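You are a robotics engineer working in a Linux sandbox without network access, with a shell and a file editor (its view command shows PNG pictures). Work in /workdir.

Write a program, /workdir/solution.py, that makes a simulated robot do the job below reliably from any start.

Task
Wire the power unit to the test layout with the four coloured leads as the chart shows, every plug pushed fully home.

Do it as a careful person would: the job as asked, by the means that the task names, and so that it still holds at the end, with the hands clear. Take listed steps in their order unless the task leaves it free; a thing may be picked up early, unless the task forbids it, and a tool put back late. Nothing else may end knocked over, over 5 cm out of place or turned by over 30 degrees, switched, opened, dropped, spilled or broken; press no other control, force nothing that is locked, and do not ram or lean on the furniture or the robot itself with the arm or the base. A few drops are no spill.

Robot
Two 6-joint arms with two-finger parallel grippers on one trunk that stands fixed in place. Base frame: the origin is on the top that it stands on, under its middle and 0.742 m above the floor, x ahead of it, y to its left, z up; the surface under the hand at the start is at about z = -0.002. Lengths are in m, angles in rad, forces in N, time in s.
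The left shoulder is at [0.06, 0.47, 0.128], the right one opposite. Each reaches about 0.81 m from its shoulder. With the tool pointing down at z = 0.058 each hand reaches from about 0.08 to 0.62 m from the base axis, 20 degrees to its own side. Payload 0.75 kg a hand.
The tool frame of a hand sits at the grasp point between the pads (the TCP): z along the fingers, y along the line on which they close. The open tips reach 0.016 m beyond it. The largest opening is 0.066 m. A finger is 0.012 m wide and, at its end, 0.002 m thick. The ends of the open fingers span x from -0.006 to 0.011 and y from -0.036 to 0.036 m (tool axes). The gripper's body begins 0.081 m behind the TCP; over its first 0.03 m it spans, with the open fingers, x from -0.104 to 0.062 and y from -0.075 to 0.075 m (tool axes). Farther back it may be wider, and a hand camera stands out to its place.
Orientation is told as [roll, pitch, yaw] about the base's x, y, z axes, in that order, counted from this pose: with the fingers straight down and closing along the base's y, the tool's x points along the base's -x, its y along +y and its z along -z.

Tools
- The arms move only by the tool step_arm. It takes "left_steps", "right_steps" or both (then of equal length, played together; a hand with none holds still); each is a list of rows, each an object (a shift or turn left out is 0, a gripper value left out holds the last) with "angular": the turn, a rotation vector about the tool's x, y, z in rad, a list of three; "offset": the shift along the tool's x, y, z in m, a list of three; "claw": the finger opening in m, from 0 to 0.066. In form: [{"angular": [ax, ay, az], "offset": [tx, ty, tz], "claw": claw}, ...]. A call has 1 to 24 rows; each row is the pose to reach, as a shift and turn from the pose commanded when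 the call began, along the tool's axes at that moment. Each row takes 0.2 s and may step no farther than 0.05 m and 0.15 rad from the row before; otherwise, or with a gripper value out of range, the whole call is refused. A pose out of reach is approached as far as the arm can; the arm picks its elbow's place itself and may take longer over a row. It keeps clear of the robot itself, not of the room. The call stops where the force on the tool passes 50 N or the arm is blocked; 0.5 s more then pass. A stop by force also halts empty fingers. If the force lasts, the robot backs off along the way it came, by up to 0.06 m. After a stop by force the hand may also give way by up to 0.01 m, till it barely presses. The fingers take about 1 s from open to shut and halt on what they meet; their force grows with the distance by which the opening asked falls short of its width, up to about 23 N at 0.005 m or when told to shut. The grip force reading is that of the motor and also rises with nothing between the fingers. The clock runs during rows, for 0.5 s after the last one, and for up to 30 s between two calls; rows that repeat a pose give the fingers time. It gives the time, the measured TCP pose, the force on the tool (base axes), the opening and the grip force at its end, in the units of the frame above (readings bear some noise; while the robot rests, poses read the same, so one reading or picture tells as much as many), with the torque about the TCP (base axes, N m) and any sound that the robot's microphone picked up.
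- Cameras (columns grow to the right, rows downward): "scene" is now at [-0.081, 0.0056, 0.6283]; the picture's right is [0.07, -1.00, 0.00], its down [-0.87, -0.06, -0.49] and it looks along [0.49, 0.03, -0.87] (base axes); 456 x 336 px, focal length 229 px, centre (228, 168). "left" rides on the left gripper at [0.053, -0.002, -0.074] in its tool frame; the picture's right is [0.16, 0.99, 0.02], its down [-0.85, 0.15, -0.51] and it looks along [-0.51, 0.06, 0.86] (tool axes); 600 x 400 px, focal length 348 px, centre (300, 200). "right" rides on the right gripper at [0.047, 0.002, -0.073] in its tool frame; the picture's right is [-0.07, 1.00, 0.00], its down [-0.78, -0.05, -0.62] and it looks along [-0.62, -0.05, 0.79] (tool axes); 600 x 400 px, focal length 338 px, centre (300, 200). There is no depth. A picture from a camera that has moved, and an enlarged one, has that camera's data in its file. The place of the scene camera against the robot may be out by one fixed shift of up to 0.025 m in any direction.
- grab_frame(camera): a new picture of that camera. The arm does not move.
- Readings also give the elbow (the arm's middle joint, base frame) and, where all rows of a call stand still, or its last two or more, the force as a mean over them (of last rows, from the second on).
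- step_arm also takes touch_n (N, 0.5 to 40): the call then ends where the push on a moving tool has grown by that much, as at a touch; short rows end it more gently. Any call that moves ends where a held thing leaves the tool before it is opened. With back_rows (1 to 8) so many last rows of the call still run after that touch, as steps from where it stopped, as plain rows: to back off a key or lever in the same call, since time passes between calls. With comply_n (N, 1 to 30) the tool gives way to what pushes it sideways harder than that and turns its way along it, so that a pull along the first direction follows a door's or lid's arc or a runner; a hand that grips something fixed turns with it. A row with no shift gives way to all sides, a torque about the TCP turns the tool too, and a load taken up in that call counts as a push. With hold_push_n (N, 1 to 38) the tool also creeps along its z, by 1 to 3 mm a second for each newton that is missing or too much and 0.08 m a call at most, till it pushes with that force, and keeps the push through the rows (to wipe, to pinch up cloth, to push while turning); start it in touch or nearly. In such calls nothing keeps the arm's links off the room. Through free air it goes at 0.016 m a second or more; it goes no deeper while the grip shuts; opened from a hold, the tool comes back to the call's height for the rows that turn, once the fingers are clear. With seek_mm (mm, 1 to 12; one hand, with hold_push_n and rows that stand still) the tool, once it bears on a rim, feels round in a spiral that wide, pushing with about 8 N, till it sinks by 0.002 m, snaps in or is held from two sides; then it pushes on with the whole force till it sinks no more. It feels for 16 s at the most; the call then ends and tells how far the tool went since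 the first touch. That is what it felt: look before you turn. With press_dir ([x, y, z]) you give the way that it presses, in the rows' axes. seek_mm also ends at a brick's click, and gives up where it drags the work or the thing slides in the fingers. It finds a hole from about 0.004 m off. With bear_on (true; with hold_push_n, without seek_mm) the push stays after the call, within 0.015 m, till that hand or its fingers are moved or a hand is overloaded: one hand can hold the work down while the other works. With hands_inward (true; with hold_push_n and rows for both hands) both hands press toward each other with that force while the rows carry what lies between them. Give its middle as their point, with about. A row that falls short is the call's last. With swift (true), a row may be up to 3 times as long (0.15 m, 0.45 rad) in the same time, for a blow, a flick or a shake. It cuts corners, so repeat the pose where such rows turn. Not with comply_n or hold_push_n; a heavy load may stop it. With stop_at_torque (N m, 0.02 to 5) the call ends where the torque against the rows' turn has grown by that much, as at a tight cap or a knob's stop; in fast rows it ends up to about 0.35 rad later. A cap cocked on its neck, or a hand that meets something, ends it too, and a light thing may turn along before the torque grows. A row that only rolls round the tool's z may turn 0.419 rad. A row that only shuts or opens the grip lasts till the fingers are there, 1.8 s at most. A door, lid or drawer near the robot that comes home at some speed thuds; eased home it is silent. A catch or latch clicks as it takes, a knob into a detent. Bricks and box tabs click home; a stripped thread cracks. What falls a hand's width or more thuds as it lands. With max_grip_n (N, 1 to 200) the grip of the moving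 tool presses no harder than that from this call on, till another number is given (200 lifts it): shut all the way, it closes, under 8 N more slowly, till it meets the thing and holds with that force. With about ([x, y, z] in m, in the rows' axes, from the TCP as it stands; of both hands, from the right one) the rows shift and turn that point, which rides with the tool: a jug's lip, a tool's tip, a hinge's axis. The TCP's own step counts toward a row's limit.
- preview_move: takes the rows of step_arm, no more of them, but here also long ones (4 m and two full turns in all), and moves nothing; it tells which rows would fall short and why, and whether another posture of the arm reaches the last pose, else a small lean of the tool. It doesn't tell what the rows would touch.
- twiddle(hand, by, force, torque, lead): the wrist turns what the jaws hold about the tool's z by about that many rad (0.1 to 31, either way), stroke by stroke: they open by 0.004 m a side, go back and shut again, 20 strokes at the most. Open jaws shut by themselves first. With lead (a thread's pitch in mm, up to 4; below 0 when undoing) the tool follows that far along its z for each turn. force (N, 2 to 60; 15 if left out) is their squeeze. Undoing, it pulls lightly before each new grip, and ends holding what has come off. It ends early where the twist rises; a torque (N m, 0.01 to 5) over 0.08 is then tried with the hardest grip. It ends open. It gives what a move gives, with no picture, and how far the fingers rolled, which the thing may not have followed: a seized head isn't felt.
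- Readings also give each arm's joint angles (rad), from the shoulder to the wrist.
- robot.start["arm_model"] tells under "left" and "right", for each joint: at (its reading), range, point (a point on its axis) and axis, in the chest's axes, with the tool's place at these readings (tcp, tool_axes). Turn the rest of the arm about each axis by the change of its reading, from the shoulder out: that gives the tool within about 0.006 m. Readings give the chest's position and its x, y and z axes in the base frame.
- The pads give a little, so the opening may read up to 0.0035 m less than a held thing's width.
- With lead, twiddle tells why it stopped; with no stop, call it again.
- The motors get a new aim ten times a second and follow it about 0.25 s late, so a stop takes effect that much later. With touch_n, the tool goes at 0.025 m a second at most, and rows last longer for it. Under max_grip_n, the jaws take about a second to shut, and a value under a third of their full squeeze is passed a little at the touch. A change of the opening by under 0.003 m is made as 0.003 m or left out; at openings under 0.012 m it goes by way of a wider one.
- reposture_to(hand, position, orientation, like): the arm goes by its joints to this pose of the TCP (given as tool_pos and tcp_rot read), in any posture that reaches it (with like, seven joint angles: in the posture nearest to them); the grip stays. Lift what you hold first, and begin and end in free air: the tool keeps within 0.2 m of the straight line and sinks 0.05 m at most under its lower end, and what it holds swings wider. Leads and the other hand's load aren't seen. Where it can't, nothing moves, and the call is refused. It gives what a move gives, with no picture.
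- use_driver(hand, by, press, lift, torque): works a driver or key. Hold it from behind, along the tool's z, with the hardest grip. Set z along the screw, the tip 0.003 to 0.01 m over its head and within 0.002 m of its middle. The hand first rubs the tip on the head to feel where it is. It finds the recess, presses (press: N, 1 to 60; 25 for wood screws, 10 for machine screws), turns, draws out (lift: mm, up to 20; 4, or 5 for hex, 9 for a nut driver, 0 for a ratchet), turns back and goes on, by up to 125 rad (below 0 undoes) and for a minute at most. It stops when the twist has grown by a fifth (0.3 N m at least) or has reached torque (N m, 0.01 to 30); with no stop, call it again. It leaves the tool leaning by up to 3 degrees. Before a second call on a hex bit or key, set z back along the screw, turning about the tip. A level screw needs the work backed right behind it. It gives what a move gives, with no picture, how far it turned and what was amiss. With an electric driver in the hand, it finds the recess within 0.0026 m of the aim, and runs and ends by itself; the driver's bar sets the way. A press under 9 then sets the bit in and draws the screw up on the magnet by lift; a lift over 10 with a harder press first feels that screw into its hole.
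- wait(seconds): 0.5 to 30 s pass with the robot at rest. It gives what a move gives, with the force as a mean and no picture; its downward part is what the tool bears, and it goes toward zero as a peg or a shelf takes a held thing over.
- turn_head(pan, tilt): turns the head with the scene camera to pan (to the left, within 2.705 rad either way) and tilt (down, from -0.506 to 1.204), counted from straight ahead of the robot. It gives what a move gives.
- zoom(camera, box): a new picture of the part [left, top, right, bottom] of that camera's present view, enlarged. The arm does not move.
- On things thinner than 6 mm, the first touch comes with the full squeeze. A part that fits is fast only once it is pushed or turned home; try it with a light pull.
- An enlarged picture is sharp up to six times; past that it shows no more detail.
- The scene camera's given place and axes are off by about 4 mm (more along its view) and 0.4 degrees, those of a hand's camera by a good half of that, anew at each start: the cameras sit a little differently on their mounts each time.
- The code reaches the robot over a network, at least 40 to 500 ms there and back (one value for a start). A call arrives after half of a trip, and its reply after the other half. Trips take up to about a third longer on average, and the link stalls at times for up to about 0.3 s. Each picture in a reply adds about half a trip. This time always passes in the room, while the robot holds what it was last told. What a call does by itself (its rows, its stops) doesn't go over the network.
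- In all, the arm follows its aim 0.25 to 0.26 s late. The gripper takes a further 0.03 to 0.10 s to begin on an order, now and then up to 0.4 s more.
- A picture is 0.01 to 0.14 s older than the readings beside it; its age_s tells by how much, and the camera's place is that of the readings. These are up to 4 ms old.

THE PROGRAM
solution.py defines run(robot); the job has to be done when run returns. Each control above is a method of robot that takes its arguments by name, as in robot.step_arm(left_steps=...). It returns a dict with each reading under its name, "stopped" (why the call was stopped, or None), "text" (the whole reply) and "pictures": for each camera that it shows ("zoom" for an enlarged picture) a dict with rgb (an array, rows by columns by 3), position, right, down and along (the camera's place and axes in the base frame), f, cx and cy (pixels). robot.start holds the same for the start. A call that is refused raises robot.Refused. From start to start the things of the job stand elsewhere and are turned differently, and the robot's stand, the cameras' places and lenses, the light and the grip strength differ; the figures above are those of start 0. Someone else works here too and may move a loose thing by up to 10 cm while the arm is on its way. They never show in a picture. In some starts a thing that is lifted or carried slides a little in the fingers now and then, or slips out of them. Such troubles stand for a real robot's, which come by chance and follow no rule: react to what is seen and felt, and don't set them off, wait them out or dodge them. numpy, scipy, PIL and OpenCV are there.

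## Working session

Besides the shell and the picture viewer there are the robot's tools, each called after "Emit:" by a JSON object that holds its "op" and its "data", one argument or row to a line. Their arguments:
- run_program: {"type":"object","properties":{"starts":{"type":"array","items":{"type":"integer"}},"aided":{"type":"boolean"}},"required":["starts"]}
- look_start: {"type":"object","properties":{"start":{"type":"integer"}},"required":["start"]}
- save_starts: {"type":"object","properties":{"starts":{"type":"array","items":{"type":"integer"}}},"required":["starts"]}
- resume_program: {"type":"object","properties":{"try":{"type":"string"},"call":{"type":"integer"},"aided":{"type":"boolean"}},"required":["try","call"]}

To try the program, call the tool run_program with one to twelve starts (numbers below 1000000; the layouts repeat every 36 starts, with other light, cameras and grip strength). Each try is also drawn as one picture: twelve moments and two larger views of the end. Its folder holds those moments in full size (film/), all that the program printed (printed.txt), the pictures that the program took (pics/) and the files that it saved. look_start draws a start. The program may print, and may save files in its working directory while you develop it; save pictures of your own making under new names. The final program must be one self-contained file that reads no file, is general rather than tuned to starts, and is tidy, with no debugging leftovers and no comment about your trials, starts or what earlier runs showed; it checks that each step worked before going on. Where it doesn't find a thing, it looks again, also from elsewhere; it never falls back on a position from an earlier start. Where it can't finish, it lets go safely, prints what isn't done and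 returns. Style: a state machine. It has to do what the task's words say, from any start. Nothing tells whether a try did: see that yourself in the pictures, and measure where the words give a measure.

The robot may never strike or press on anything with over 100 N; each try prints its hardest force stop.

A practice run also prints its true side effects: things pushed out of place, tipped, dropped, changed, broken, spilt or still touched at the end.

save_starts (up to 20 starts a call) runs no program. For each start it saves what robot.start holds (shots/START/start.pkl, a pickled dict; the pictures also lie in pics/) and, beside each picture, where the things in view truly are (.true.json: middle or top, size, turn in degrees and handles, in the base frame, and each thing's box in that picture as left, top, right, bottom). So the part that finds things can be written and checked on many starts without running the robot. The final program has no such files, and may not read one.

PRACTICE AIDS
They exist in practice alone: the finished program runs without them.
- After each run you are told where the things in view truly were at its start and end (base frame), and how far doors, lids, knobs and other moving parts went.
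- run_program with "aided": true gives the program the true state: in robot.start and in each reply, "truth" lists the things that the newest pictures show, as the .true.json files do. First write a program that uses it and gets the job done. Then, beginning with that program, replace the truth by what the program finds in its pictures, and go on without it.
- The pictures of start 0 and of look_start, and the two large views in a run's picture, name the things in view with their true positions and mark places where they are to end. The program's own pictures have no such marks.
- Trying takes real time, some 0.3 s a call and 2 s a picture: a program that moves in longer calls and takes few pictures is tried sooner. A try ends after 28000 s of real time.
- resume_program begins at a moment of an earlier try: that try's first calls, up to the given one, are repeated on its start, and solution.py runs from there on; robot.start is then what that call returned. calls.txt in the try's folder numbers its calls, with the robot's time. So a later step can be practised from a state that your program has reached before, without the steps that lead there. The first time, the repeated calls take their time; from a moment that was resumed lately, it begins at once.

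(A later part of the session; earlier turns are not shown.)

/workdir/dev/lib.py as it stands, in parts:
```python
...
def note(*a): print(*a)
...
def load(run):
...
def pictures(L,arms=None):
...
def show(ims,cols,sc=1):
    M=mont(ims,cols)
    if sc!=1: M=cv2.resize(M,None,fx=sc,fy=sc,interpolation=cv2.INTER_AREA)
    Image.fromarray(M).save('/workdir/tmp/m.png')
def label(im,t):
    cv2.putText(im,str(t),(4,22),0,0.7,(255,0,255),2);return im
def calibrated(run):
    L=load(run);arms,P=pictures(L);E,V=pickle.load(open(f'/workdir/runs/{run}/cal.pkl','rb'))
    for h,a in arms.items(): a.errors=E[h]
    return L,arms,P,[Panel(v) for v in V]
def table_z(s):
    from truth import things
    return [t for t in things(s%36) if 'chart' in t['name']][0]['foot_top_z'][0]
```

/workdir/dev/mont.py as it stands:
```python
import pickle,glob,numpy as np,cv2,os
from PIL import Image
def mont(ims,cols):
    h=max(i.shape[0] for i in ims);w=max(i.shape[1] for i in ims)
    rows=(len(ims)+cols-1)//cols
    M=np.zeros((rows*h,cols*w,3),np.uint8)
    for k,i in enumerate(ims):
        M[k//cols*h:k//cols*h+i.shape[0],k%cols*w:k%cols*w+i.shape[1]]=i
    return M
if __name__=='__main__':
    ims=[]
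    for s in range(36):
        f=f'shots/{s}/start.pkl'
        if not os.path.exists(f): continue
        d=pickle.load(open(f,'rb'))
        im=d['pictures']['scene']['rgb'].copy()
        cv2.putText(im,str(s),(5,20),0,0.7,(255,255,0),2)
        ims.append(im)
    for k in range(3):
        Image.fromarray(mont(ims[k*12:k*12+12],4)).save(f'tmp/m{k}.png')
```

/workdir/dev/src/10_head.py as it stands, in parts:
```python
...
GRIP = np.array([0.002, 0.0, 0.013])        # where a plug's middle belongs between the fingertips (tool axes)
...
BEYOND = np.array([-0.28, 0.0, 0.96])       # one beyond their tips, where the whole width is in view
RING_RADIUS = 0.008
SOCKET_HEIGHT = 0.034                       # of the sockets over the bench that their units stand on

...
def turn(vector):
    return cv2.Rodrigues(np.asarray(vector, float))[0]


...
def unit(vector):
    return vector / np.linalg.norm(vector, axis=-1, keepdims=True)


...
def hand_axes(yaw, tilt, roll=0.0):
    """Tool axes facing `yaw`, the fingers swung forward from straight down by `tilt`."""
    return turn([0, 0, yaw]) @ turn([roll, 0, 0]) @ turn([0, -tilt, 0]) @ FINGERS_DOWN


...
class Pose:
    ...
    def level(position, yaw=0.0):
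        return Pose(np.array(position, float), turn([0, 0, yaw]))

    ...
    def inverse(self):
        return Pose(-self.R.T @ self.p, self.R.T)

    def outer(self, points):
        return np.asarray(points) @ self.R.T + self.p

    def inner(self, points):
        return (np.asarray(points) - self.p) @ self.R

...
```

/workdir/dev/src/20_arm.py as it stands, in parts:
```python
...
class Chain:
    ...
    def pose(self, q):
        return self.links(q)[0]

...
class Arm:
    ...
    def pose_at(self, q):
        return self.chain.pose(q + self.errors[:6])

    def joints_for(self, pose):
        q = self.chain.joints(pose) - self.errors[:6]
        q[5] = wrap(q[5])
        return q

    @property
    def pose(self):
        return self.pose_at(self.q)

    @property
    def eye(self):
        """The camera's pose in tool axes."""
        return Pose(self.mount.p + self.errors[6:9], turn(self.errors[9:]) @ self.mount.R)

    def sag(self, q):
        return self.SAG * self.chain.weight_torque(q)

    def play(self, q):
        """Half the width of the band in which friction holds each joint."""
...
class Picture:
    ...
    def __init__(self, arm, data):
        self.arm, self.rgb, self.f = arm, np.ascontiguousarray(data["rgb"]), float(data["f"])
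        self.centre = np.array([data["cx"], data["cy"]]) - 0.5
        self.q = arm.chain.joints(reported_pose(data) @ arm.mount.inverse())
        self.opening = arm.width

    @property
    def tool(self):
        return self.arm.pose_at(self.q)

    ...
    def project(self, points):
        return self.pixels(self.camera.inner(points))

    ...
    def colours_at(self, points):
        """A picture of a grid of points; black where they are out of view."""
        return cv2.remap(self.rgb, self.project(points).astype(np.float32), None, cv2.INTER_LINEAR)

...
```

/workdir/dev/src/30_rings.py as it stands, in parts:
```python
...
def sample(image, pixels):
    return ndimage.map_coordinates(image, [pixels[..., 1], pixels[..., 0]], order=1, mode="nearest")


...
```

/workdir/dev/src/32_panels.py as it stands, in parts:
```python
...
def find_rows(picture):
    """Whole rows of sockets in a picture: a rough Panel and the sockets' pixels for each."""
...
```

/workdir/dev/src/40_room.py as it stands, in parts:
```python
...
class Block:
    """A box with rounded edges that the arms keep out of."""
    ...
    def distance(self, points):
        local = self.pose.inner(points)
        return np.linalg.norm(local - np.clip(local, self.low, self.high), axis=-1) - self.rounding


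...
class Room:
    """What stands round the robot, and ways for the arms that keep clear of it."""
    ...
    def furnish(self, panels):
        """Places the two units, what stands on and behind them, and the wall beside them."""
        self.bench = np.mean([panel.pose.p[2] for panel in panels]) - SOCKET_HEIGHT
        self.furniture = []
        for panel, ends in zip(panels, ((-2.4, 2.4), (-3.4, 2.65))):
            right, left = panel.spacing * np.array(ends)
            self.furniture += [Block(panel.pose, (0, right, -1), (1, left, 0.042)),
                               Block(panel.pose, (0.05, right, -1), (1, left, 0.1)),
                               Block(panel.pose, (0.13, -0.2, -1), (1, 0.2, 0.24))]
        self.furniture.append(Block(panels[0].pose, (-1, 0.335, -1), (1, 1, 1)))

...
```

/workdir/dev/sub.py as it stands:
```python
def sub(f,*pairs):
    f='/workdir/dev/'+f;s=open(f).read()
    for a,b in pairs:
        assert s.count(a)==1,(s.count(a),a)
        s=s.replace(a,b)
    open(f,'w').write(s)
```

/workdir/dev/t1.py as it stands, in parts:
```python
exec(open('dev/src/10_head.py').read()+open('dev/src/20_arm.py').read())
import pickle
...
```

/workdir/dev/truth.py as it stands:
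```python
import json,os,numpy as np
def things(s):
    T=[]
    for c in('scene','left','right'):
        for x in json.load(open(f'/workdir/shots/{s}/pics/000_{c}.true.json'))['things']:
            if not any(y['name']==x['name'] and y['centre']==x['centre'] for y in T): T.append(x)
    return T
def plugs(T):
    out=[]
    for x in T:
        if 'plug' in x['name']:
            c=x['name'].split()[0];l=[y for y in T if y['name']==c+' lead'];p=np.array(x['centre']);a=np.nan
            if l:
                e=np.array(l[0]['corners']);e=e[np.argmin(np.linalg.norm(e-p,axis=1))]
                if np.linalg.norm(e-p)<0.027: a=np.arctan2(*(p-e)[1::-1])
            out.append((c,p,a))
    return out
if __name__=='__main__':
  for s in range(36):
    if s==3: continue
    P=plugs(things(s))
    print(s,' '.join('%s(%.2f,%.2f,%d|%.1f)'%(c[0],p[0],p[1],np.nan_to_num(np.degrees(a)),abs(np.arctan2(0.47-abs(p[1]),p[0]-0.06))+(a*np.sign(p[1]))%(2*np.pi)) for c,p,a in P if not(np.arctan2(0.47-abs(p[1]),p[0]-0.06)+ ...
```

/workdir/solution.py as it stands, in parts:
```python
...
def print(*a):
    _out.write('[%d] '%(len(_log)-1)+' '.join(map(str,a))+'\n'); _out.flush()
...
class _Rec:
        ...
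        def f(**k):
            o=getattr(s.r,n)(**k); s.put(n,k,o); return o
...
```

View /workdir/tmp/m.png

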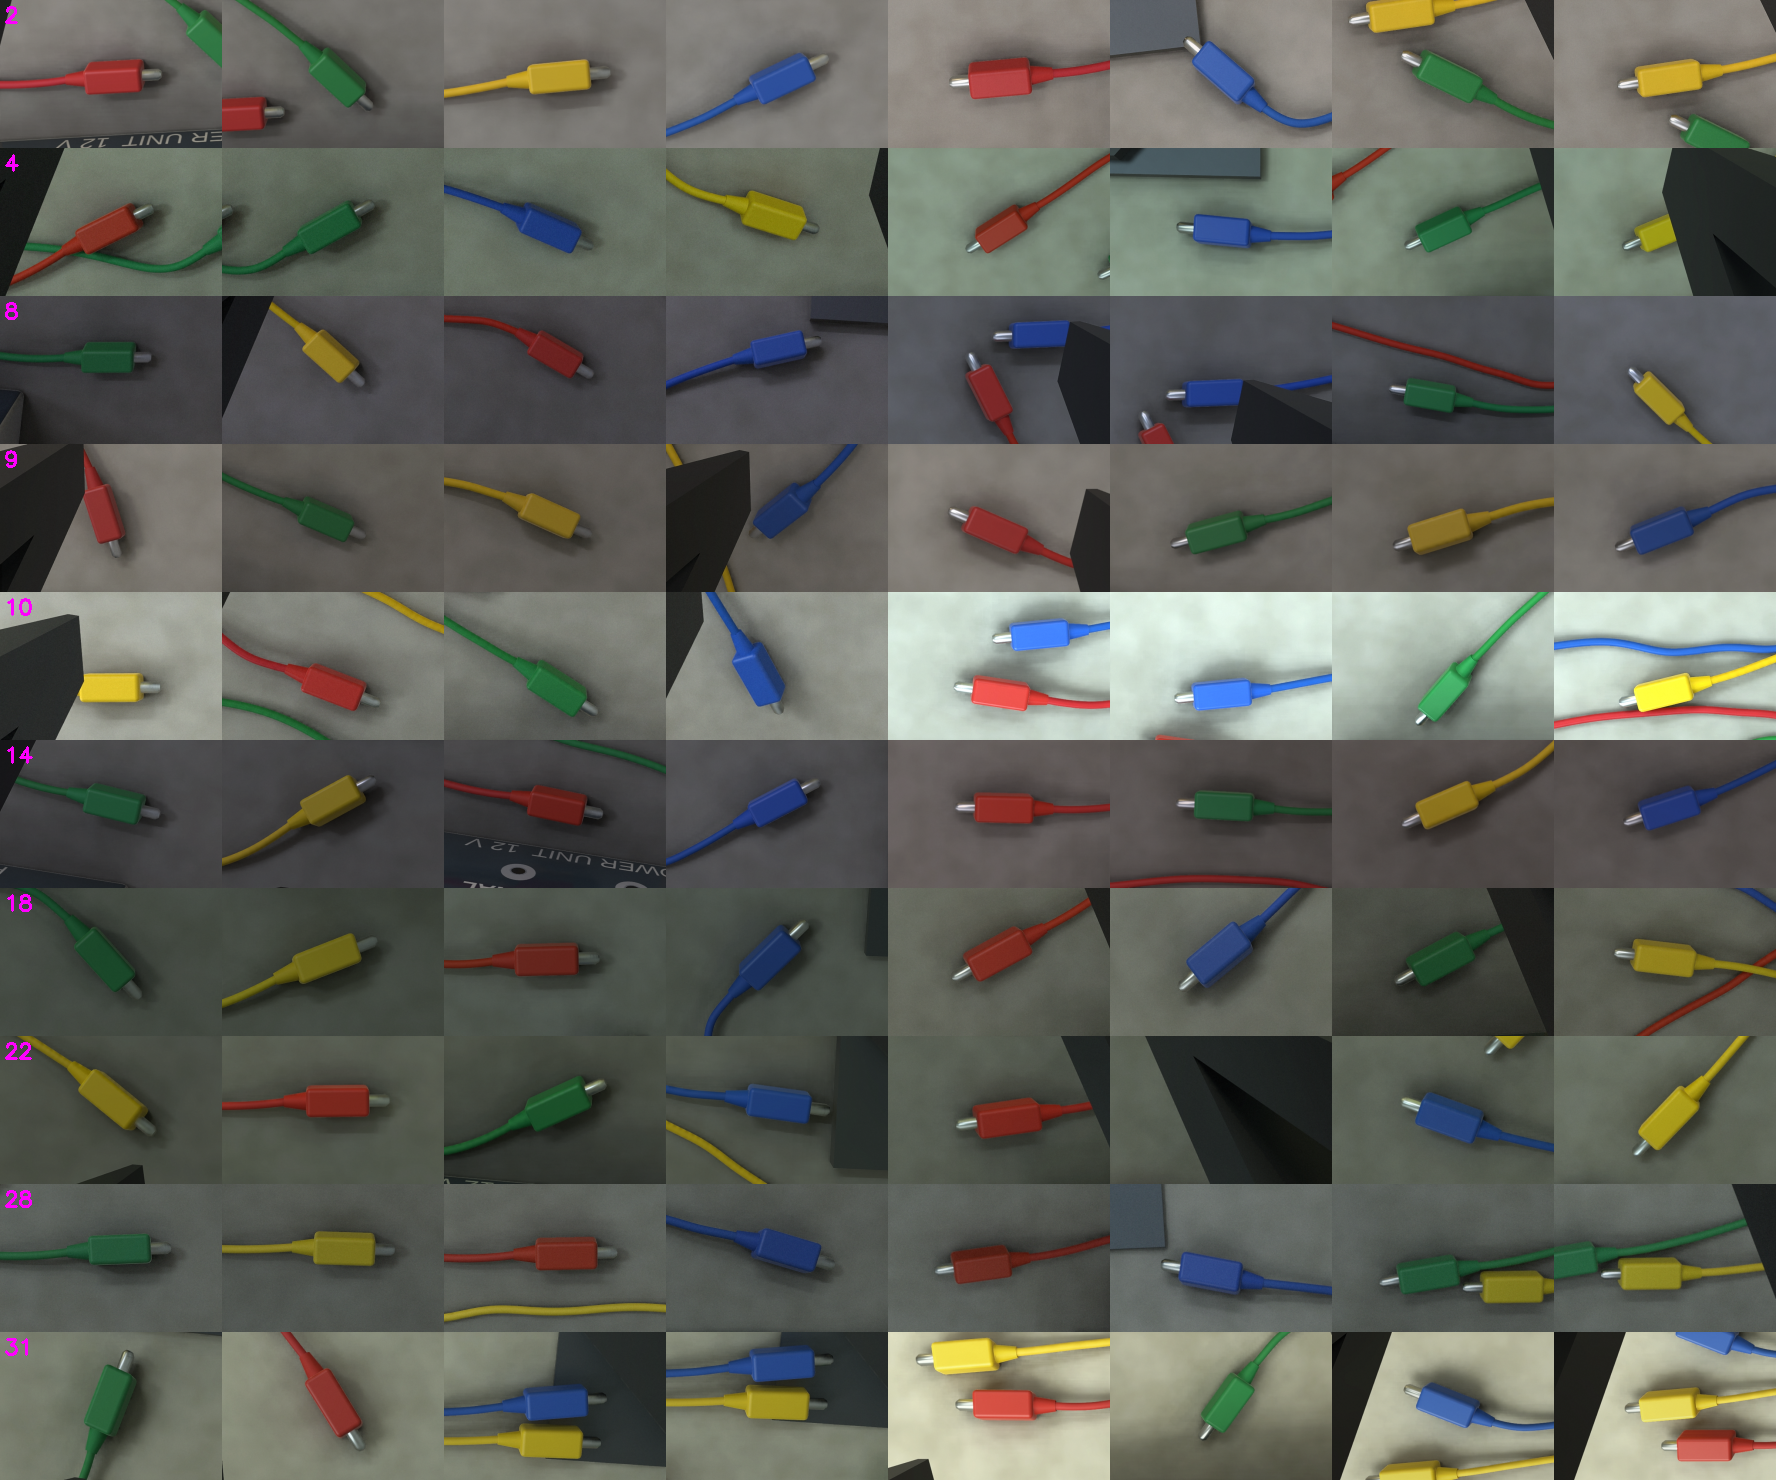

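```bash
cd /workdir/dev; cat > t6.py <<'EOF'
from lib import *
from truth import *
for s in (2,4,8,9,10,14,18,22,28,31):
    L,arms,P,pn=calibrated(f'012_start{s}');T=[]
    for n,k,o in L:
        for t in o.get('truth',[]):
            if 'plug' in t['name'] and not any(t['centre']==u['centre'] for u in T):T.append(t)
    for h,a in arms.items():
        Q=[p for p in P if p.arm is a and p.f<400]
        w=np.median(np.concatenate([p.rgb[:60:3,::3].reshape(-1,3) for p in Q]),0);out={}
        def hsv(c):
            c=(c.reshape(1,-1,3)/w).astype('f4');x=cv2.cvtColor(c,cv2.COLOR_RGB2HSV)[0];x[:,0]=(x[:,0]+60)%360-60;x[:,2]*=x[:,1];return np.median(x,0)
        for p in P:
            if p.arm is a and p.f>400:
                t=min(T,key=lambda t:np.linalg.norm(p.project(np.array(t['centre']))-[300,200]));x=hsv(p.rgb[195:205,295:305])
                if x[1]>0.3: out.setdefault(t['name'][0],[]).append(x)
        for k,q in enumerate(pn):
            for p in Q:
                if any(np.linalg.norm(r.pose.p-q.pose.p)<0.1 for r,_ in find_rows(p)): out.setdefault('P%d'%k,[]).append(hsv(p.colours_at(q.pose.outer([[[0,y,z] for y in np.linspace(-.01,.01,5)] for z in(-.003,0,.003)]))))
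        print(s,h[0],w.astype(int),' '.join('%s %d %.2f %.2f |'%(k,*np.median(out[k],0)) for k in sorted(out)))
EOF
python3 t6.py
```

```text
2 l [124 121 113] P0 209 0.29 0.13 | b 222 0.71 1.00 | g 140 0.60 0.54 | r -2 0.67 0.89 | y 49 0.75 1.12 |
2 r [130 116 110] P1 131 0.20 0.07 | b 220 0.68 1.07 | g 139 0.63 0.64 | r -2 0.57 0.79 | y 54 0.75 1.19 |
4 l [104 117 105] P0 211 0.33 0.14 | b 226 0.76 0.84 | g 146 0.64 0.47 | r 5 0.73 0.92 | y 49 0.92 1.20 |
4 r [112 123 116] P1 139 0.25 0.06 | b 225 0.66 0.89 | g 141 0.67 0.46 | r 7 0.78 0.86 | y 52 0.82 1.16 |
8 l [83 90 89] P0 215 0.35 0.18 | g 144 0.59 0.48 | r 0 0.60 0.57 | y 43 0.78 1.39 |
8 r [86 90 94] P1 151 0.26 0.10 |
9 l [107 104  98] P0 209 0.32 0.14 | b 223 0.70 0.66 | g 139 0.57 0.40 | r 0 0.63 0.81 | y 47 0.73 0.87 |
9 r [112 112 104] P1 139 0.22 0.07 | b 225 0.62 0.65 | g 130 0.40 0.29 | r 0 0.66 0.81 | y 44 0.64 0.82 |
10 l [149 159 149] P0 212 0.29 0.11 |
10 r [194 188 201] P1 139 0.20 0.05 |
14 l [81 80 79] P0 212 0.30 0.16 | b 225 0.74 1.16 | g 146 0.62 0.62 | r 3 0.74 0.92 | y 49 0.80 0.66 |
14 r [83 82 71] P1 120 0.24 0.08 | b 228 0.74 1.21 | g 152 0.56 0.59 | r 0 0.70 1.20 | y 46 0.77 1.29 |
18 l [78 81 77] P0 213 0.28 0.16 | b 222 0.72 0.87 | g 142 0.63 0.56 | r 5 0.72 0.92 | y 52 0.78 1.07 |
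18 r [91 84 76] P1 111 0.26 0.09 | b 223 0.68 1.10 | g 144 0.65 0.55 | r 5 0.68 0.92 | y 57 0.76 1.23 |
22 l [85 87 84] P0 209 0.34 0.19 | b 221 0.74 1.00 | g 136 0.66 0.61 | r 5 0.76 1.10 | y 50 0.80 1.17 |
22 r [89 90 86] P1 135 0.26 0.10 | b 220 0.69 0.99 | r 6 0.77 1.12 | y 53 0.83 1.62 |
28 l [ 93 100 102] P0 203 0.32 0.14 | b 224 0.67 0.67 | g 140 0.55 0.46 | r 8 0.75 0.91 | y 50 0.77 0.99 |
28 r [101 106 109] P1 135 0.24 0.08 | g 135 0.47 0.32 | r 7 0.70 0.73 | y 51 0.64 0.63 |
31 l [140 135 126] P0 213 0.32 0.15 | b 221 0.74 0.77 | g 142 0.58 0.42 | r 2 0.63 0.61 | y 55 0.78 0.90 |
31 r [171 175 148] P1 132 0.22 0.05 | b 224 0.66 0.79 | g 143 0.59 0.43 | r 0 0.64 0.79 | y 51 0.53 0.72 |
```

```bash
cd /workdir/dev; cat > src/50_plugs.py <<'EOF'
# ---------------------------------------------------------------- plugs and cords

def tint(picture, colour):
    """How strongly each pixel has a lead's colour; the bench's brightness counts as one."""
    if colour not in picture.tints:
        balanced = cv2.GaussianBlur(picture.rgb / picture.arm.white, (0, 0), 0.5 if picture.f < 500 else 1.2)
        hue, saturation, value = cv2.split(cv2.cvtColor(balanced.astype(np.float32), cv2.COLOR_RGB2HSV))
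        lead_hue, lead_saturation = LEADS[colour]
        like = np.clip((32 - abs((hue - lead_hue + 180) % 360 - 180)) / 14, 0, 1)
        picture.tints[colour] = like * value * np.clip(2 * saturation / lead_saturation - 0.6, 0, 1)
    return picture.tints[colour]


def circle_at(x, radius):
    angles = np.linspace(0, 2 * np.pi, 24, endpoint=False)
    return np.column_stack([np.full(24, x), radius * np.cos(angles), radius * np.sin(angles)])


def rounded_box(half, radius):
    ball = np.vstack([circle_at(np.sin(a), np.cos(a)) for a in np.linspace(-np.pi / 2, np.pi / 2, 9)])
    corners = np.array(list(product((-1, 1), repeat=3)))
    return np.vstack([c * (np.array(half) - radius) + radius * ball[np.all(ball * c > -1e-9, 1)] for c in corners])


@dataclass
class Plug:
    """A plug: the middle of its body with x toward the pin, and the body's width, which scales the rest."""

    colour: str
    pose: Pose
    width: float
    match: float = 0.0

    FACE, TIP, TAIL = 1.08, 1.8, -1.9
    BODY = rounded_box((FACE, 0.5, 0.5), 0.13)
    BOOT = np.vstack([circle_at(-FACE, 0.32), circle_at(TAIL, 0.2)])
    CORD = np.vstack([circle_at(TAIL + 0.05, 0.22), circle_at(TAIL - 1, 0.3)])

    def point(self, along):
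        return self.pose.outer([along * self.width, 0, 0])

    def pixels(self, picture, points):
        return picture.project(self.pose.outer(points * self.width))

    def outline(self, picture):
        """Points of the model on its coloured outline, and the outline's normals in the picture."""
        hulls = []
        for part in (self.BODY, self.BOOT, self.CORD):
            pixels = self.pixels(picture, part).astype(np.float32)
            order = cv2.convexHull(pixels, returnPoints=False)[:, 0]
            hulls.append((part[np.r_[order, order[0]]], pixels[np.r_[order, order[0]]]))
        points, normals = [], []
        for (part, pixels), count in zip(hulls, (80, 30)):
            sides = np.diff(pixels, axis=0)
            run = np.r_[0, np.cumsum(np.linalg.norm(sides, axis=1))]
            for at in np.interp((np.arange(count) + 0.5) / count * run[-1], run, np.arange(len(run))):
                k, t = int(at), at % 1
                pixel = (pixels[k] + t * sides[k]).tolist()
                if all(other is pixels or cv2.pointPolygonTest(other, pixel, False) < 0 for _, other in hulls):
                    points.append(part[k] + t * (part[k + 1] - part[k]))
                    normals.append([sides[k, 1], -sides[k, 0]])
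        return np.array(points), unit(np.array(normals))

    def edges(self, picture, reach):
        """Looks across the outline for the colour's edge: model points, normals, pixels found, share found."""
        points, normals = self.outline(picture)
        scale = picture.f / np.linalg.norm(self.pose.p - picture.camera.p)
        steps = np.linspace(-1, 1, 2 * int(reach * scale) + 9) * (int(reach * scale) + 4)
        lines = self.pixels(picture, points)[:, None] + normals[:, None] * steps[:, None]
        profiles = np.sqrt(sample(tint(picture, self.colour), lines) + 0.05)
        fall = ndimage.gaussian_filter1d(-profiles, 1.5, axis=1, order=1, mode="nearest")
        best = (fall * (1 - 0.4 * (steps / steps[-1]) ** 2)).argmax(1)
        rows = np.arange(len(points))
        found = fall[rows, best] > 0.022
        return points[found], normals[found] / scale, lines[rows, best][found], found.mean()

    def changed(self, change):
        """Shifted along and turned about its own axes (six numbers), and grown by a share (the seventh)."""
        return Plug(self.colour, self.pose @ Pose(change[:3], turn(change[3:6])), self.width * (1 + change[6]))

    def fitted(self, pictures, spread, reach=0.004, first=(0,) * 7):
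        """The plug that fits the pictures; `spread` tells how far each number may stray from this one's."""
        def misfits(values):
            plug = self.changed(values * spread)
            return [((plug.pixels(picture, points) - pixels) * normals).sum(1)
                    for picture, (points, normals, pixels, _) in zip(pictures, edges)]

        def residuals(values):
            ratio = np.concatenate(misfits(values)) / noise
            return np.r_[0.3 * np.sign(ratio) * np.sqrt(np.log1p(ratio ** 2)) * noise / 0.0001, values]

        spread = np.array(spread)
        values = first / spread
        for limit in np.geomspace(reach, 0.0006, 5):
            edges = [self.changed(values * spread).edges(picture, limit) for picture in pictures]
            noise = limit / 4
            values = least_squares(residuals, values, method="lm", max_nfev=60).x
        plug = self.changed(values * spread)
        plug.match = min(edge[3] * np.sum(abs(misfit) < 0.0004) / max(len(misfit), 1)
                         for misfit, edge in zip(misfits(values), edges))
        return plug


EOF
python3 - <<'EOF'
from sub import sub
sub('src/10_head.py',("RING_RADIUS = 0.008\n","""LEADS = {"red": (3, 0.68), "blue": (223, 0.72), "green": (141, 0.54), "yellow": (50, 0.68)}  # hue, saturation
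RING_RADIUS = 0.008
"""))
sub('src/20_arm.py',('''    @property
    def camera(self):
        return self.tool @ self.arm.eye
''','''    @property
    def camera(self):
        if self.placed_with is not self.arm.errors:
            self.placed_with, self.place = self.arm.errors, self.tool @ self.arm.eye
        return self.place
'''),("        self.opening = arm.width\n","        self.tints, self.place, self.placed_with = {}, None, None\n"))
sub('lib.py',("    for h,a in arms.items(): a.errors=E[h]\n","    for h,a in arms.items():\n        a.errors=E[h];a.white=np.median(np.concatenate([p.rgb[:60:3,::3].reshape(-1,3) for p in [p for p in P if p.arm is a and p.f<400][:12]]),0)\n"))
EOF
cat >> lib.py <<'EOF'
def draw(plug,p,im=None,c=(255,255,255)):
    im=p.rgb.copy() if im is None else im
    for u in plug.pixels(p,plug.outline(p)[0]): cv2.circle(im,tuple((u*8).round().astype(int).tolist()),14,c,-1,cv2.LINE_AA,3)
    cv2.circle(im,tuple(p.project(plug.point(Plug.TIP)).round().astype(int).tolist()),4,(255,0,255),-1)
    return im
def say(g): return '%s %s ypr %s w %.2f m %.2f'%(g.colour,(g.pose.p*1000).round(1),Rotation.from_matrix(g.pose.R).as_euler('ZYX',degrees=True).round(1),g.width*1000,g.match)
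EOF
cat > t7.py <<'EOF'
from lib import *
import shutil,time
shutil.copy('/workdir/runs/007_start9/cal.pkl','/workdir/runs/008_start9/cal.pkl')
L=load('008_start9');arms,P=pictures(L);E,_=pickle.load(open('/workdir/runs/007_start9/cal.pkl','rb'))
for h,a in arms.items(): a.errors=E[h];a.white=np.array([110,108,100.])
Z=[p for p in P if p.f>400]
g=Plug('yellow',Pose.level([0.188,-0.185,0.0045],np.radians(-70.7)),0.0123)
sp=[.01,.01,.005,.1,.05,.3,.04]
def shape(v):
    Plug.BODY=rounded_box((v[0],.5,v[5]),v[1]);Plug.BOOT=np.vstack([circle_at(-v[0],v[2]),circle_at(v[4],v[3])])
t=time.time();f=g.fitted(Z[:3],sp);print(say(f),time.time()-t)
ims=[draw(f,p) for p in Z[:3]]
for p in Z[:3]: print(say(g.fitted([p],[.01,.01,1e-5,.01,.01,.3,.04])))
h=Z[2].tool.inverse()@f.pose
for p in Z[3:7]:
    k=Plug('yellow',p.tool@h,f.width).fitted([p],[.005,.005,.005,.03,.2,.05,1e-4]);ims.append(draw(k,p));k.pose=Pose(p.tool.outer(GRIP),p.tool.R@hand_axes(0,0.35).T).inverse()@k.pose;print(say(k))
ims.append(np.dstack([np.clip(np.sqrt(tint(Z[6],'yellow'))*200,0,255).astype('u1')]*3))
show([i[::-1,::-1] for i in ims],4,0.8)
EOF
python3 t7.py
```

```text
yellow [ 190.8 -185.     4.9] ypr [-71.3   1.4  -0.4] w 12.26 m 1.00 0.08241605758666992
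yellow [ 190.9 -185.     4.5] ypr [-71.3   0.1  -0. ] w 12.31 m 0.96
yellow [ 190.8 -185.2    4.5] ypr [-71.2   0.1  -0. ] w 12.26 m 1.00
yellow [ 190.9 -185.3    4.5] ypr [-71.1   0.1  -0. ] w 12.25 m 1.00
yellow [ 3.6 -0.4  0.5] ypr [-0.6 -0.3  0.3] w 12.26 m 0.77
yellow [ 3.9 -0.4  0.4] ypr [-0.7  0.6  0. ] w 12.26 m 0.81
yellow [-1.1  1.   4.1] ypr [-7.5  3.6 -1.3] w 12.26 m 0.43
yellow [ 3.3 -0.4  0.9] ypr [-1.1  0.1 -0.1] w 12.26 m 0.85
```

View /workdir/tmp/m.png

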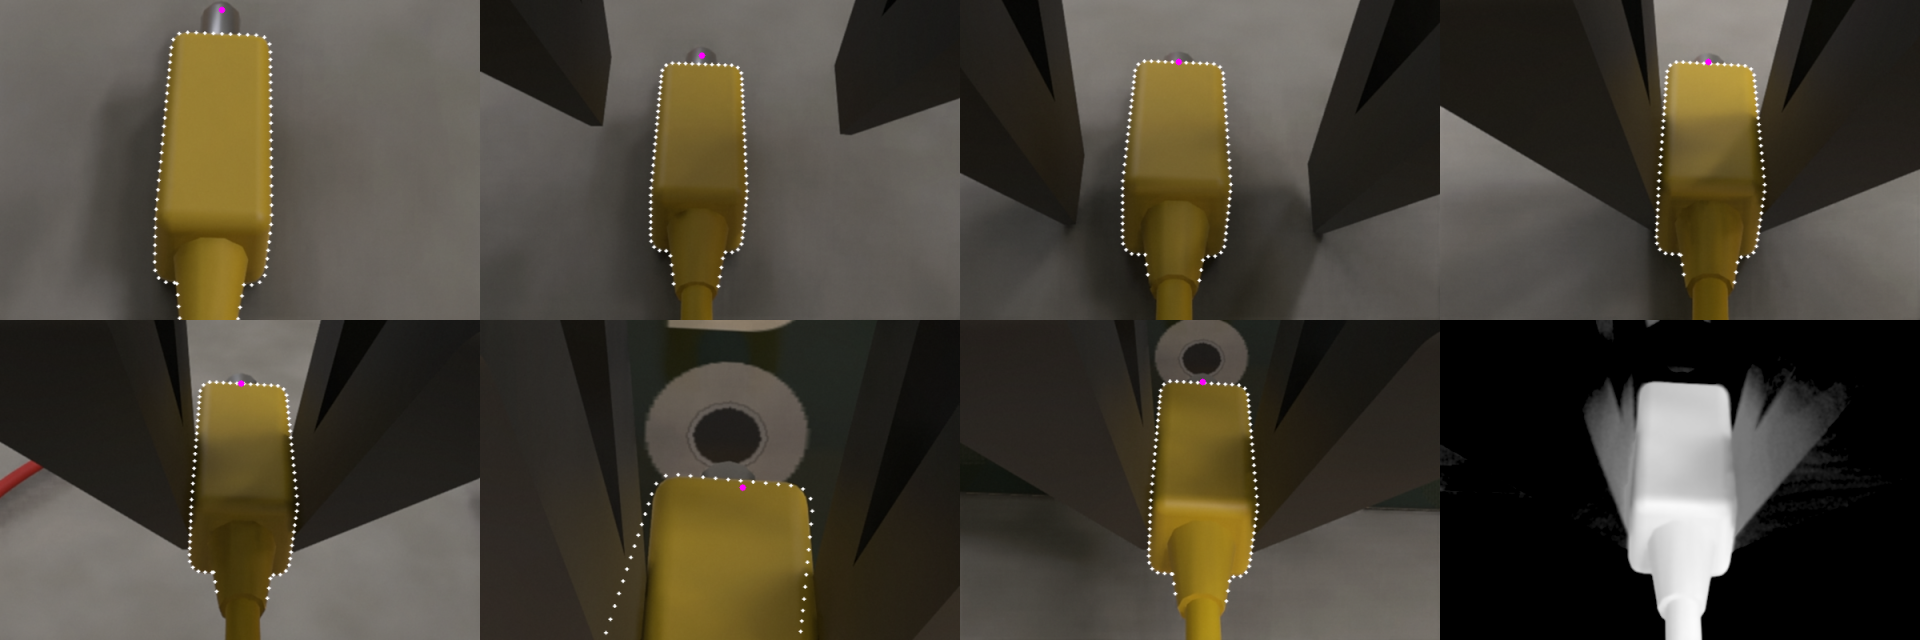

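```bash
cd /workdir/dev; cat > src/52_leads.py <<'EOF'
def lead_points(picture, room, colour):
    """Where on the bench the picture shows a lead, and half the lead's thickness at each of these points."""
    mask = cv2.medianBlur((tint(picture, colour) > 0.22).astype(np.uint8), 3)
    rows, columns = np.nonzero(mask)
    rays, eye = picture.rays(np.column_stack([columns, rows])), picture.camera
    keep = rays[:, 2] < -0.35
    for height in (0.2, 0.13, 0.07, SOCKET_HEIGHT, 0.005):
        points = eye.p + rays * (room.bench + height - eye.p[2]) / np.minimum(rays[:, 2:], -0.35)
        for block in room.furniture + room.plugs:
            keep &= block.distance(points) > 0
    thickness = cv2.distanceTransform(mask, cv2.DIST_L2, 5)[rows, columns] * eye.inner(points)[:, 2] / picture.f
    return points[keep], thickness[keep]


def plug_spots(points, thickness):
    """The middles of the places where a lead is as thick as a plug."""
    thick, spots = points[thickness > 0.0042], []
    while len(thick):
        near = np.linalg.norm(thick - thick[0], axis=1) < 0.03
        spots.append(thick[near].mean(0))
        thick = thick[~near]
    return spots


def plug_near(picture, room, colour, place, width):
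    """The plug of a colour that lies nearest to a place in an enlarged picture, or None."""
    points, thickness = lead_points(picture, room, colour)
    spots = plug_spots(points, thickness)
    if not spots:
        return None
    middle = min(spots, key=lambda spot: np.linalg.norm(spot - place))

    def filled(yaw):
        x, y, _ = Pose.level(middle, yaw).inner(points[::5]).T / width
        return np.sum((abs(y) < np.where(x > -Plug.FACE, 0.55, 0.3)) & (x < Plug.FACE) & (x > Plug.TAIL - 0.3))

    yaw = max(np.linspace(-np.pi, np.pi, 72), key=filled)
    return Plug(colour, Pose.level([*middle[:2], room.bench + width / 2], yaw), width).fitted([picture], LYING)


EOF
cat > src/60_chart.py <<'EOF'
# ---------------------------------------------------------------- chart

def front_grid(pose, left, right, top, bottom, step):
    """Points on a pose's y-z plane, laid out as one sees them when looking along its x."""
    y, z = np.meshgrid(np.arange(left, right, -step), np.arange(top, bottom, -step))
    return pose.outer(np.stack([np.zeros_like(y), y, z], -1))


def lettering(rgb):
    """The light word in the middle of a dark patch, cut out and scaled to a common size; None if there is none."""
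    grey = cv2.GaussianBlur(cv2.cvtColor(rgb, cv2.COLOR_RGB2GRAY), (0, 0), 0.8)
    _, light = cv2.threshold(grey, 0, 1, cv2.THRESH_OTSU)
    boxes = cv2.connectedComponentsWithStats(light)[2][1:, :4]
    low, high = boxes[:, :2], boxes[:, :2] + boxes[:, 2:]
    letters = (boxes[:, 3] > 0.2 * len(grey)) & np.all((low > 0) & (high < grey.shape[::-1]), axis=1)
    if not letters.any():
        return None
    (left, top), (right, bottom) = low[letters].min(0), high[letters].max(0)
    word = cv2.resize(grey[top:bottom, left:right].astype(np.float32), (96, 24), interpolation=cv2.INTER_AREA)
    word = cv2.GaussianBlur(word, (0, 0), 1.2).ravel()
    return unit(word - word.mean())


def socket_label(picture, panel, index):
    """The lettering over a socket."""
    half = 0.53 * panel.spacing
    grid = front_grid(Pose(panel.sockets[index], panel.pose.R), half, -half, 0.031, 0.005, 0.00025)
    return lettering(picture.colours_at(grid))


def chart_labels(picture, sheet):
    """The chart's dark label boxes: the colour of the line that ends at each, its lettering and its place."""
    grid = front_grid(sheet, 0.45, -0.45, 0.3, -0.05, 0.001)
    pixels = picture.project(grid).astype(np.float32)
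    grey = cv2.cvtColor(picture.colours_at(grid), cv2.COLOR_RGB2GRAY)
    square, labels = np.float32([[0, 0], [1, 0], [1, 1], [0, 1]]), []
    for level in np.array([0.8, 0.6, 1.0]) * picture.arm.white.mean():
        dark = (grey < level).astype(np.uint8)
        _, parts, stats, _ = cv2.connectedComponentsWithStats(1 - dark)
        dark |= (stats[:, 4] < 900)[parts]
        dark = cv2.morphologyEx(dark, cv2.MORPH_OPEN, np.ones((15, 5), np.uint8))
        for contour in cv2.findContours(dark, cv2.RETR_LIST, cv2.CHAIN_APPROX_NONE)[0]:
            area, contour = cv2.contourArea(contour), contour[:, 0]
            corners = contour[np.argmax(contour @ (2 * square.T - 1), axis=0)]
            place = grid[corners[:, 1], corners[:, 0]].mean(0)
            if (not 900 < area < 9000 or abs(cv2.contourArea(corners) / area - 1) > 0.1
                    or any(np.linalg.norm(place - label[2]) < 0.01 for label in labels)):
                continue
            to_picture = cv2.getPerspectiveTransform(square, pixels[corners[:, 1], corners[:, 0]])

            def patch(left, right):
                spots = np.stack(np.meshgrid(np.linspace(left, right, 160), np.linspace(0.02, 0.98, 60)), -1)
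                return cv2.perspectiveTransform(spots, to_picture).astype(np.float32)

            line, colour = max((sample(tint(picture, colour), patch(*side)).mean(), colour)
                               for colour in LEADS for side in ((-0.35, -0.1), (1.1, 1.35)))
            word = lettering(cv2.remap(picture.rgb, patch(0.01, 0.99), None, cv2.INTER_CUBIC))
            if line > 0.04 and word is not None:
                labels.append((colour, word, place))
    return labels


def match_labels(chart, names):
    """The socket for each lead's colour on one panel, or None while the chart's labels leave a doubt."""
    likeness = np.array([[max([word @ name for shown, word, _ in chart if shown == colour for name in words],
                              default=0.0) for words in names] for colour in LEADS])
    best = likeness.argmax(1)
    runner_up, winner = np.sort(likeness, axis=1).T[-2:]
    note("   labels", best, winner.round(2), runner_up.round(2))
    if len(set(best)) < len(LEADS) or winner.min() < 0.7 or (winner - runner_up).min() < 0.1:
        return None
    return dict(zip(LEADS, best))


EOF
python3 - <<'EOF'
from sub import sub
sub('src/50_plugs.py',('''def tint(picture, colour):''','''# How far a plug may stray from a guess: along and about its own x, y, z, and in size.
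LYING = (0.01, 0.01, 0.002, 0.1, 0.05, 0.3, 0.03)
HELD = (0.005, 0.003, 0.004, 0.03, 0.2, 0.05, 0.001)
SEATED = (0.005, 0.002, 0.002, 0.1, 0.02, 0.03, 0.001)


def tint(picture, colour):'''))
sub('src/40_room.py',("(-1, 0.335, -1)","(-1, 0.355, -1)"),("Block(panel.pose, (0.13, -0.2, -1), (1, 0.2, 0.24))","Block(panel.pose, (0.12, -1, -1), (1, 1, 0.24))"))
EOF
cat > t8.py <<'EOF'
from lib import *
import time
ims=[];F=[]
for s in (2,4,8,9,10,14,18,22,28,31):
    L,arms,P,pn=calibrated(f'012_start{s}');T=[];room=Room(list(arms.values()));room.furnish(pn)
    for n,k,o in L:
        for t in o.get('truth',[]):
            if 'plug' in t['name'] and not any(t['centre']==u['centre'] for u in T):T.append(t)
    i0=int([l for l in open(f'/workdir/runs/012_start{s}/out.txt') if 'CAL' in l][0].split(']')[0][1:])
    seen={};false=[];t0=time.time();err={'left':[],'right':[]}
    for p in P:
        if p.i<=i0: continue
        if p.f<400:
            for c in LEADS:
                for x in plug_spots(*lead_points(p,room,c)):
                    d=[np.linalg.norm(x-t['centre']) if t['name'].startswith(c) else 9 for t in T]
                    if min(d)<0.02: seen[np.argmin(d)]=seen.get(np.argmin(d),0)+1
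                    else: false.append((c,x.round(2),p.i))
        else:
            t=min(T,key=lambda t:np.linalg.norm(p.project(np.array(t['centre']))-[300,200]))
            g=plug_near(p,room,t['name'].split()[0],np.array(t['centre']),0.0124)
            if g is None: continue
            if g.match>0.8: err[p.arm.name].append(np.r_[(g.pose.p-t['centre'])*1000,g.width*1000]);F.append((g,p))
            else: ims.append(label(draw(g,p),'%d %.2f'%(s,g.match)))
    print(s,'seen',list(seen.values()),'false',false,'bench err %.1f'%((room.bench-table_z(s))*1000),T[0]['size'],'t %.1f'%(time.time()-t0))
    for h in err: print('    ',h,len(err[h]),np.mean(err[h],0).round(1),np.std(err[h],0).round(1))
show(ims,6,0.5)
def score(v):
    Plug.BODY=rounded_box((v[0],.5,.5),v[1]);Plug.BOOT=np.vstack([circle_at(-v[0],v[2]),circle_at(-1.9,v[3])]);e=[]
    for g,p in F[::2]:
        g=g.fitted([p],LYING,0.001);a,n,u,_=g.edges(p,0.0006);e.append(np.minimum(abs(((g.pixels(p,a)-u)*n).sum(1)),0.0003).mean())
    return np.mean(e)*1000
v=np.array([1.08,.13,.32,.2])
for k in range(4):
    print(k,[(round(v[k]+d,3),round(score(v+d*np.eye(4)[k]),4)) for d in(-.04,-.02,0,.02,.04)])
EOF
python3 t8.py | sed 's/np.float64//g'
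```

```text
2 seen [6, 3, 4, 5, 2, 5, 4, 3] false [('red', array([ 0.39, -0.02, -0.  ]), 67), ('blue', array([ 0.02, -0.06, -0.  ]), 67)] bench err -0.7 [0.012, 0.012, 0.046] t 1.2
     left 4 [ 1.4  0.9 -0.4 12.5] [0.4 0.4 0.1 0.1]
     right 4 [ 1.2  0.4 -0.4 12.5] [0.7 0.4 0.1 0. ]
4 seen [4, 4, 3, 2, 6, 5, 5, 4] false [('yellow', array([ 0.1 ,  0.13, -0.  ]), 64), ('yellow', array([ 0.1 ,  0.25, -0.  ]), 64), ('red', array([ 0.33,  0.19, -0.  ]), 66), ('blue', array([-0.05, -0.  , -0.  ]), 66), ('blue', array([ 0.02, -0.07, -0.  ]), 66), ('blue', array([-0.06,  0.08, -0.  ]), 84), ('blue', array([-0.07,  0.1 , -0.  ]), 84), ('blue', array([-0.03,  0.05, -0.  ]), 84), ('blue', array([-0.02,  0.01, -0.  ]), 84), ('blue', array([-0.02,  0.05, -0.  ]), 84)] bench err -3.0 [0.012, 0.012, 0.045] t 1.0
     left 4 [ 2.4 -2.8 -2.9 12.3] [0.5 0.2 0.2 0.2]
     right 3 [ 4.2  0.1 -2.9 12.3] [0.3 0.4 0.  0. ]
8 seen [5, 2, 6, 3, 5, 4, 5, 3] false [('blue', array([0.18, 0.33, 0.  ]), 61), ('yellow', array([0.41, 0.07, 0.  ]), 61), ('red', array([0.31, 0.29, 0.  ]), 67), ('blue', array([-0.06,  0.  ,  0.  ]), 67), ('blue', array([ 0.01, -0.06,  0.  ]), 67), ('blue', array([-0.01,  0.01,  0.  ]), 81), ('yellow', array([0.28, 0.01, 0.  ]), 84)] bench err 1.5 [0.012, 0.012, 0.044] t 0.9
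     left 4 [-8.9 -1.1  1.4 12.2] [1.  0.7 0.1 0.1]
     right 3 [13.5 -6.1  1.4 12.1] [1.4 1.3 0.  0. ]
9 seen [6, 5, 7, 1, 5, 5, 4, 4] false [('blue', array([-0.05,  0.01,  0.  ]), 66), ('blue', array([ 0.01, -0.06,  0.  ]), 66), ('blue', array([ 0.12, -0.26,  0.  ]), 75), ('blue', array([ 0.11, -0.19,  0.  ]), 75), ('blue', array([-0.01,  0.01,  0.  ]), 82)] bench err -1.2 [0.012, 0.012, 0.045] t 0.9
     left 4 [-1.2 -3.2 -1.1 12.3] [1.  0.9 0.1 0.1]
     right 4 [ 5.9 -1.6 -1.2 12.2] [0.4 0.5 0.1 0.1]
10 seen [5, 4, 3, 1, 4, 4, 3, 2] false [('blue', array([-0.06, -0.12,  0.  ]), 66), ('blue', array([-0.04, -0.1 ,  0.  ]), 66), ('blue', array([-0.04,  0.  ,  0.  ]), 66), ('blue', array([-0.02, -0.08,  0.  ]), 66), ('blue', array([-0.  , -0.06,  0.  ]), 66), ('blue', array([ 0.02, -0.04,  0.  ]), 66), ('yellow', array([0.28, 0.43, 0.  ]), 68)] bench err 0.1 [0.013, 0.013, 0.046] t 1.0
     left 3 [ 9.7  1.4  0.4 12.5] [0.3 0.4 0.  0. ]
     right 4 [12.7 -0.2  0.4 12.5] [0.1 0.3 0.1 0.1]
14 seen [7, 3, 8, 1, 7, 6, 5, 3] false [('blue', array([ 0.08,  0.02, -0.  ]), 72), ('blue', array([ 0.08,  0.06, -0.  ]), 72), ('red', array([ 0.33,  0.11, -0.  ]), 77), ('blue', array([-0.06,  0.  , -0.  ]), 77), ('blue', array([ 0.01, -0.06, -0.  ]), 77), ('green', array([ 0.31,  0.25, -0.  ]), 77), ('red', array([ 0.34,  0.21, -0.  ]), 79), ('blue', array([-0.06, -0.04, -0.  ]), 79), ('green', array([ 0.33,  0.34, -0.  ]), 79), ('blue', array([ 0.12, -0.57, -0.  ]), 83), ('blue', array([ 0.14, -0.56, -0.  ]), 83), ('green', array([ 0.27, -0.15, -0.  ]), 88), ('blue', array([-0.07,  0.07, -0.  ]), 92), ('blue', array([-0.07,  0.09, -0.  ]), 92), ('blue', array([-0.05,  0.06, -0.  ]), 92), ('blue', array([-0.04,  0.05, -0.  ]), 92), ('blue', array([-0.03,  0.01, -0.  ]), 92), ('blue',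 array([-0.03,  0.05, -0.  ]), 92), ('blue', array([-0.02,  0.01, -0.  ]), 92), ('blue', array([-0.05, -0.38, -0.  ]), 94), ('green', array([ 0.27, -0.15, -0.  ]), 94)] bench err 0.7 [0.013, 0.013, 0.047] t 0.9
     left 4 [-6.1  0.6  1.5 12.8] [0.4 0.5 0.  0. ]
     right 4 [-3.9  1.4  1.5 12.9] [0.4 0.2 0.1 0.1]
18 seen [4, 4, 2, 7, 3, 1, 4, 7] false [('blue', array([ 0.18,  0.3 , -0.  ]), 54), ('yellow', array([ 0.23,  0.51, -0.  ]), 54), ('blue', array([-0.02,  0.01, -0.  ]), 78), ('blue', array([-0.02,  0.05, -0.  ]), 78), ('blue', array([ 0.01,  0.03, -0.  ]), 78)] bench err -1.1 [0.013, 0.013, 0.047] t 0.9
     left 4 [-1.2 -3.9 -0.4 12.9] [0.1 0.1 0.1 0.1]
     right 4 [-3.1 -1.8 -0.5 12.8] [0.6 0.3 0.1 0.1]
22 seen [4, 6, 2, 2, 8, 3, 4, 3] false [('blue', array([ 0.1 ,  0.09, -0.  ]), 58), ('blue', array([ 0.15,  0.05, -0.  ]), 58), ('yellow', array([ 0.1 ,  0.11, -0.  ]), 58), ('blue', array([ 0.1,  0.2, -0. ]), 62), ('yellow', array([ 0.1,  0.1, -0. ]), 62), ('red', array([ 0.31,  0.09, -0.  ]), 64), ('red', array([ 0.32,  0.  , -0.  ]), 64), ('red', array([ 0.31,  0.03, -0.  ]), 64), ('blue', array([-0.05, -0.09, -0.  ]), 64), ('blue', array([-0.04, -0.07, -0.  ]), 64), ('blue', array([-0.06, -0.  , -0.  ]), 64), ('blue', array([-0.03, -0.07, -0.  ]), 64), ('blue', array([ 0.01, -0.06, -0.  ]), 64), ('blue', array([ 0.18, -0.16, -0.  ]), 72), ('blue', array([ 0.18, -0.16, -0.  ]), 76), ('red', array([ 0.32, -0.18, -0.  ]), 78), ('blue', array([-0.03,  0.05, -0.  ]), 78), ('blue', array([-0.02,  0.01, -0.  ]), 78), ('green', array([ 0.31, -0.2 , -0.  ]), 78), ('green', array([ 0.33, -0.09, -0.  ]), 78), ('red', array([ 0.33, -0.21, -0.  ]), 82)] bench err -0.2 [0.013, 0.013, 0.047] t 0.9
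     left 4 [-4.1  0.  -0.6 12.8] [0.6 0.5 0.1 0.1]
     right 3 [ 3.1  2.1 -0.6 12.8] [0.2 0.5 0.1 0.1]
28 seen [3, 3, 1, 2, 2, 5, 4, 4] false [('yellow', array([ 0.48, -0.  ,  0.  ]), 48), ('yellow', array([ 0.51, -0.  ,  0.  ]), 48), ('red', array([0.33, 0.09, 0.  ]), 52), ('blue', array([-0.05,  0.01,  0.  ]), 52), ('blue', array([ 0.02, -0.06,  0.  ]), 52), ('red', array([ 0.4 , -0.46,  0.  ]), 64), ('red', array([ 0.38, -0.16,  0.  ]), 66), ('blue', array([-0.02,  0.05,  0.  ]), 66), ('blue', array([-0.01,  0.01,  0.  ]), 66), ('yellow', array([0.38, 0.  , 0.  ]), 66), ('yellow', array([0.39, 0.02, 0.  ]), 66), ('red', array([ 0.38, -0.31,  0.  ]), 68), ('red', array([ 0.38, -0.19,  0.  ]), 68)] bench err -1.4 [0.013, 0.013, 0.046] t 0.9
     left 4 [-4.2  4.5 -1.1 12.5] [1.  0.7 0.1 0.1]
     right 4 [ 5.2 -6.6 -1.1 12.5] [1.5 1.2 0.1 0.1]
31 seen [6, 5, 4, 4, 5, 6, 5, 3] false [('blue', array([ 0.14, -0.04,  0.  ]), 60), ('blue', array([-0.02, -0.06,  0.  ]), 62), ('blue', array([-0.02, -0.05,  0.  ]), 62), ('blue', array([ 0.01, -0.05,  0.  ]), 62), ('blue', array([ 0.01, -0.03,  0.  ]), 62), ('green', array([0.35, 0.16, 0.  ]), 64), ('blue', array([ 0.15, -0.19,  0.  ]), 69), ('red', array([ 0.2, -0.2,  0. ]), 73), ('blue', array([-0.06,  0.07,  0.  ]), 77), ('blue', array([-0.04,  0.05,  0.  ]), 77)] bench err -0.7 [0.013, 0.013, 0.047] t 1.0
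     left 4 [-2.  -0.3 -1.  12.8] [0.4 0.2 0.1 0.1]
     right 4 [-0.9  2.3 -1.  12.8] [0.4 0.6 0.1 0.1]
0 [((1.04), (0.04)), ((1.06), (0.0327)), ((1.08), (0.0375)), ((1.1), (0.0564)), ((1.12), (0.0616))]
1 [((0.09), (0.0576)), ((0.11), (0.0508)), ((0.13), (0.0375)), ((0.15), (0.0273)), ((0.17), (0.0232))]
2 [((0.28), (0.0671)), ((0.3), (0.0568)), ((0.32), (0.0375)), ((0.34), (0.0281)), ((0.36), (0.0435))]
3 [((0.16), (0.0758)), ((0.18), (0.0586)), ((0.2), (0.0375)), ((0.22), (0.0427)), ((0.24), (0.057))]
```

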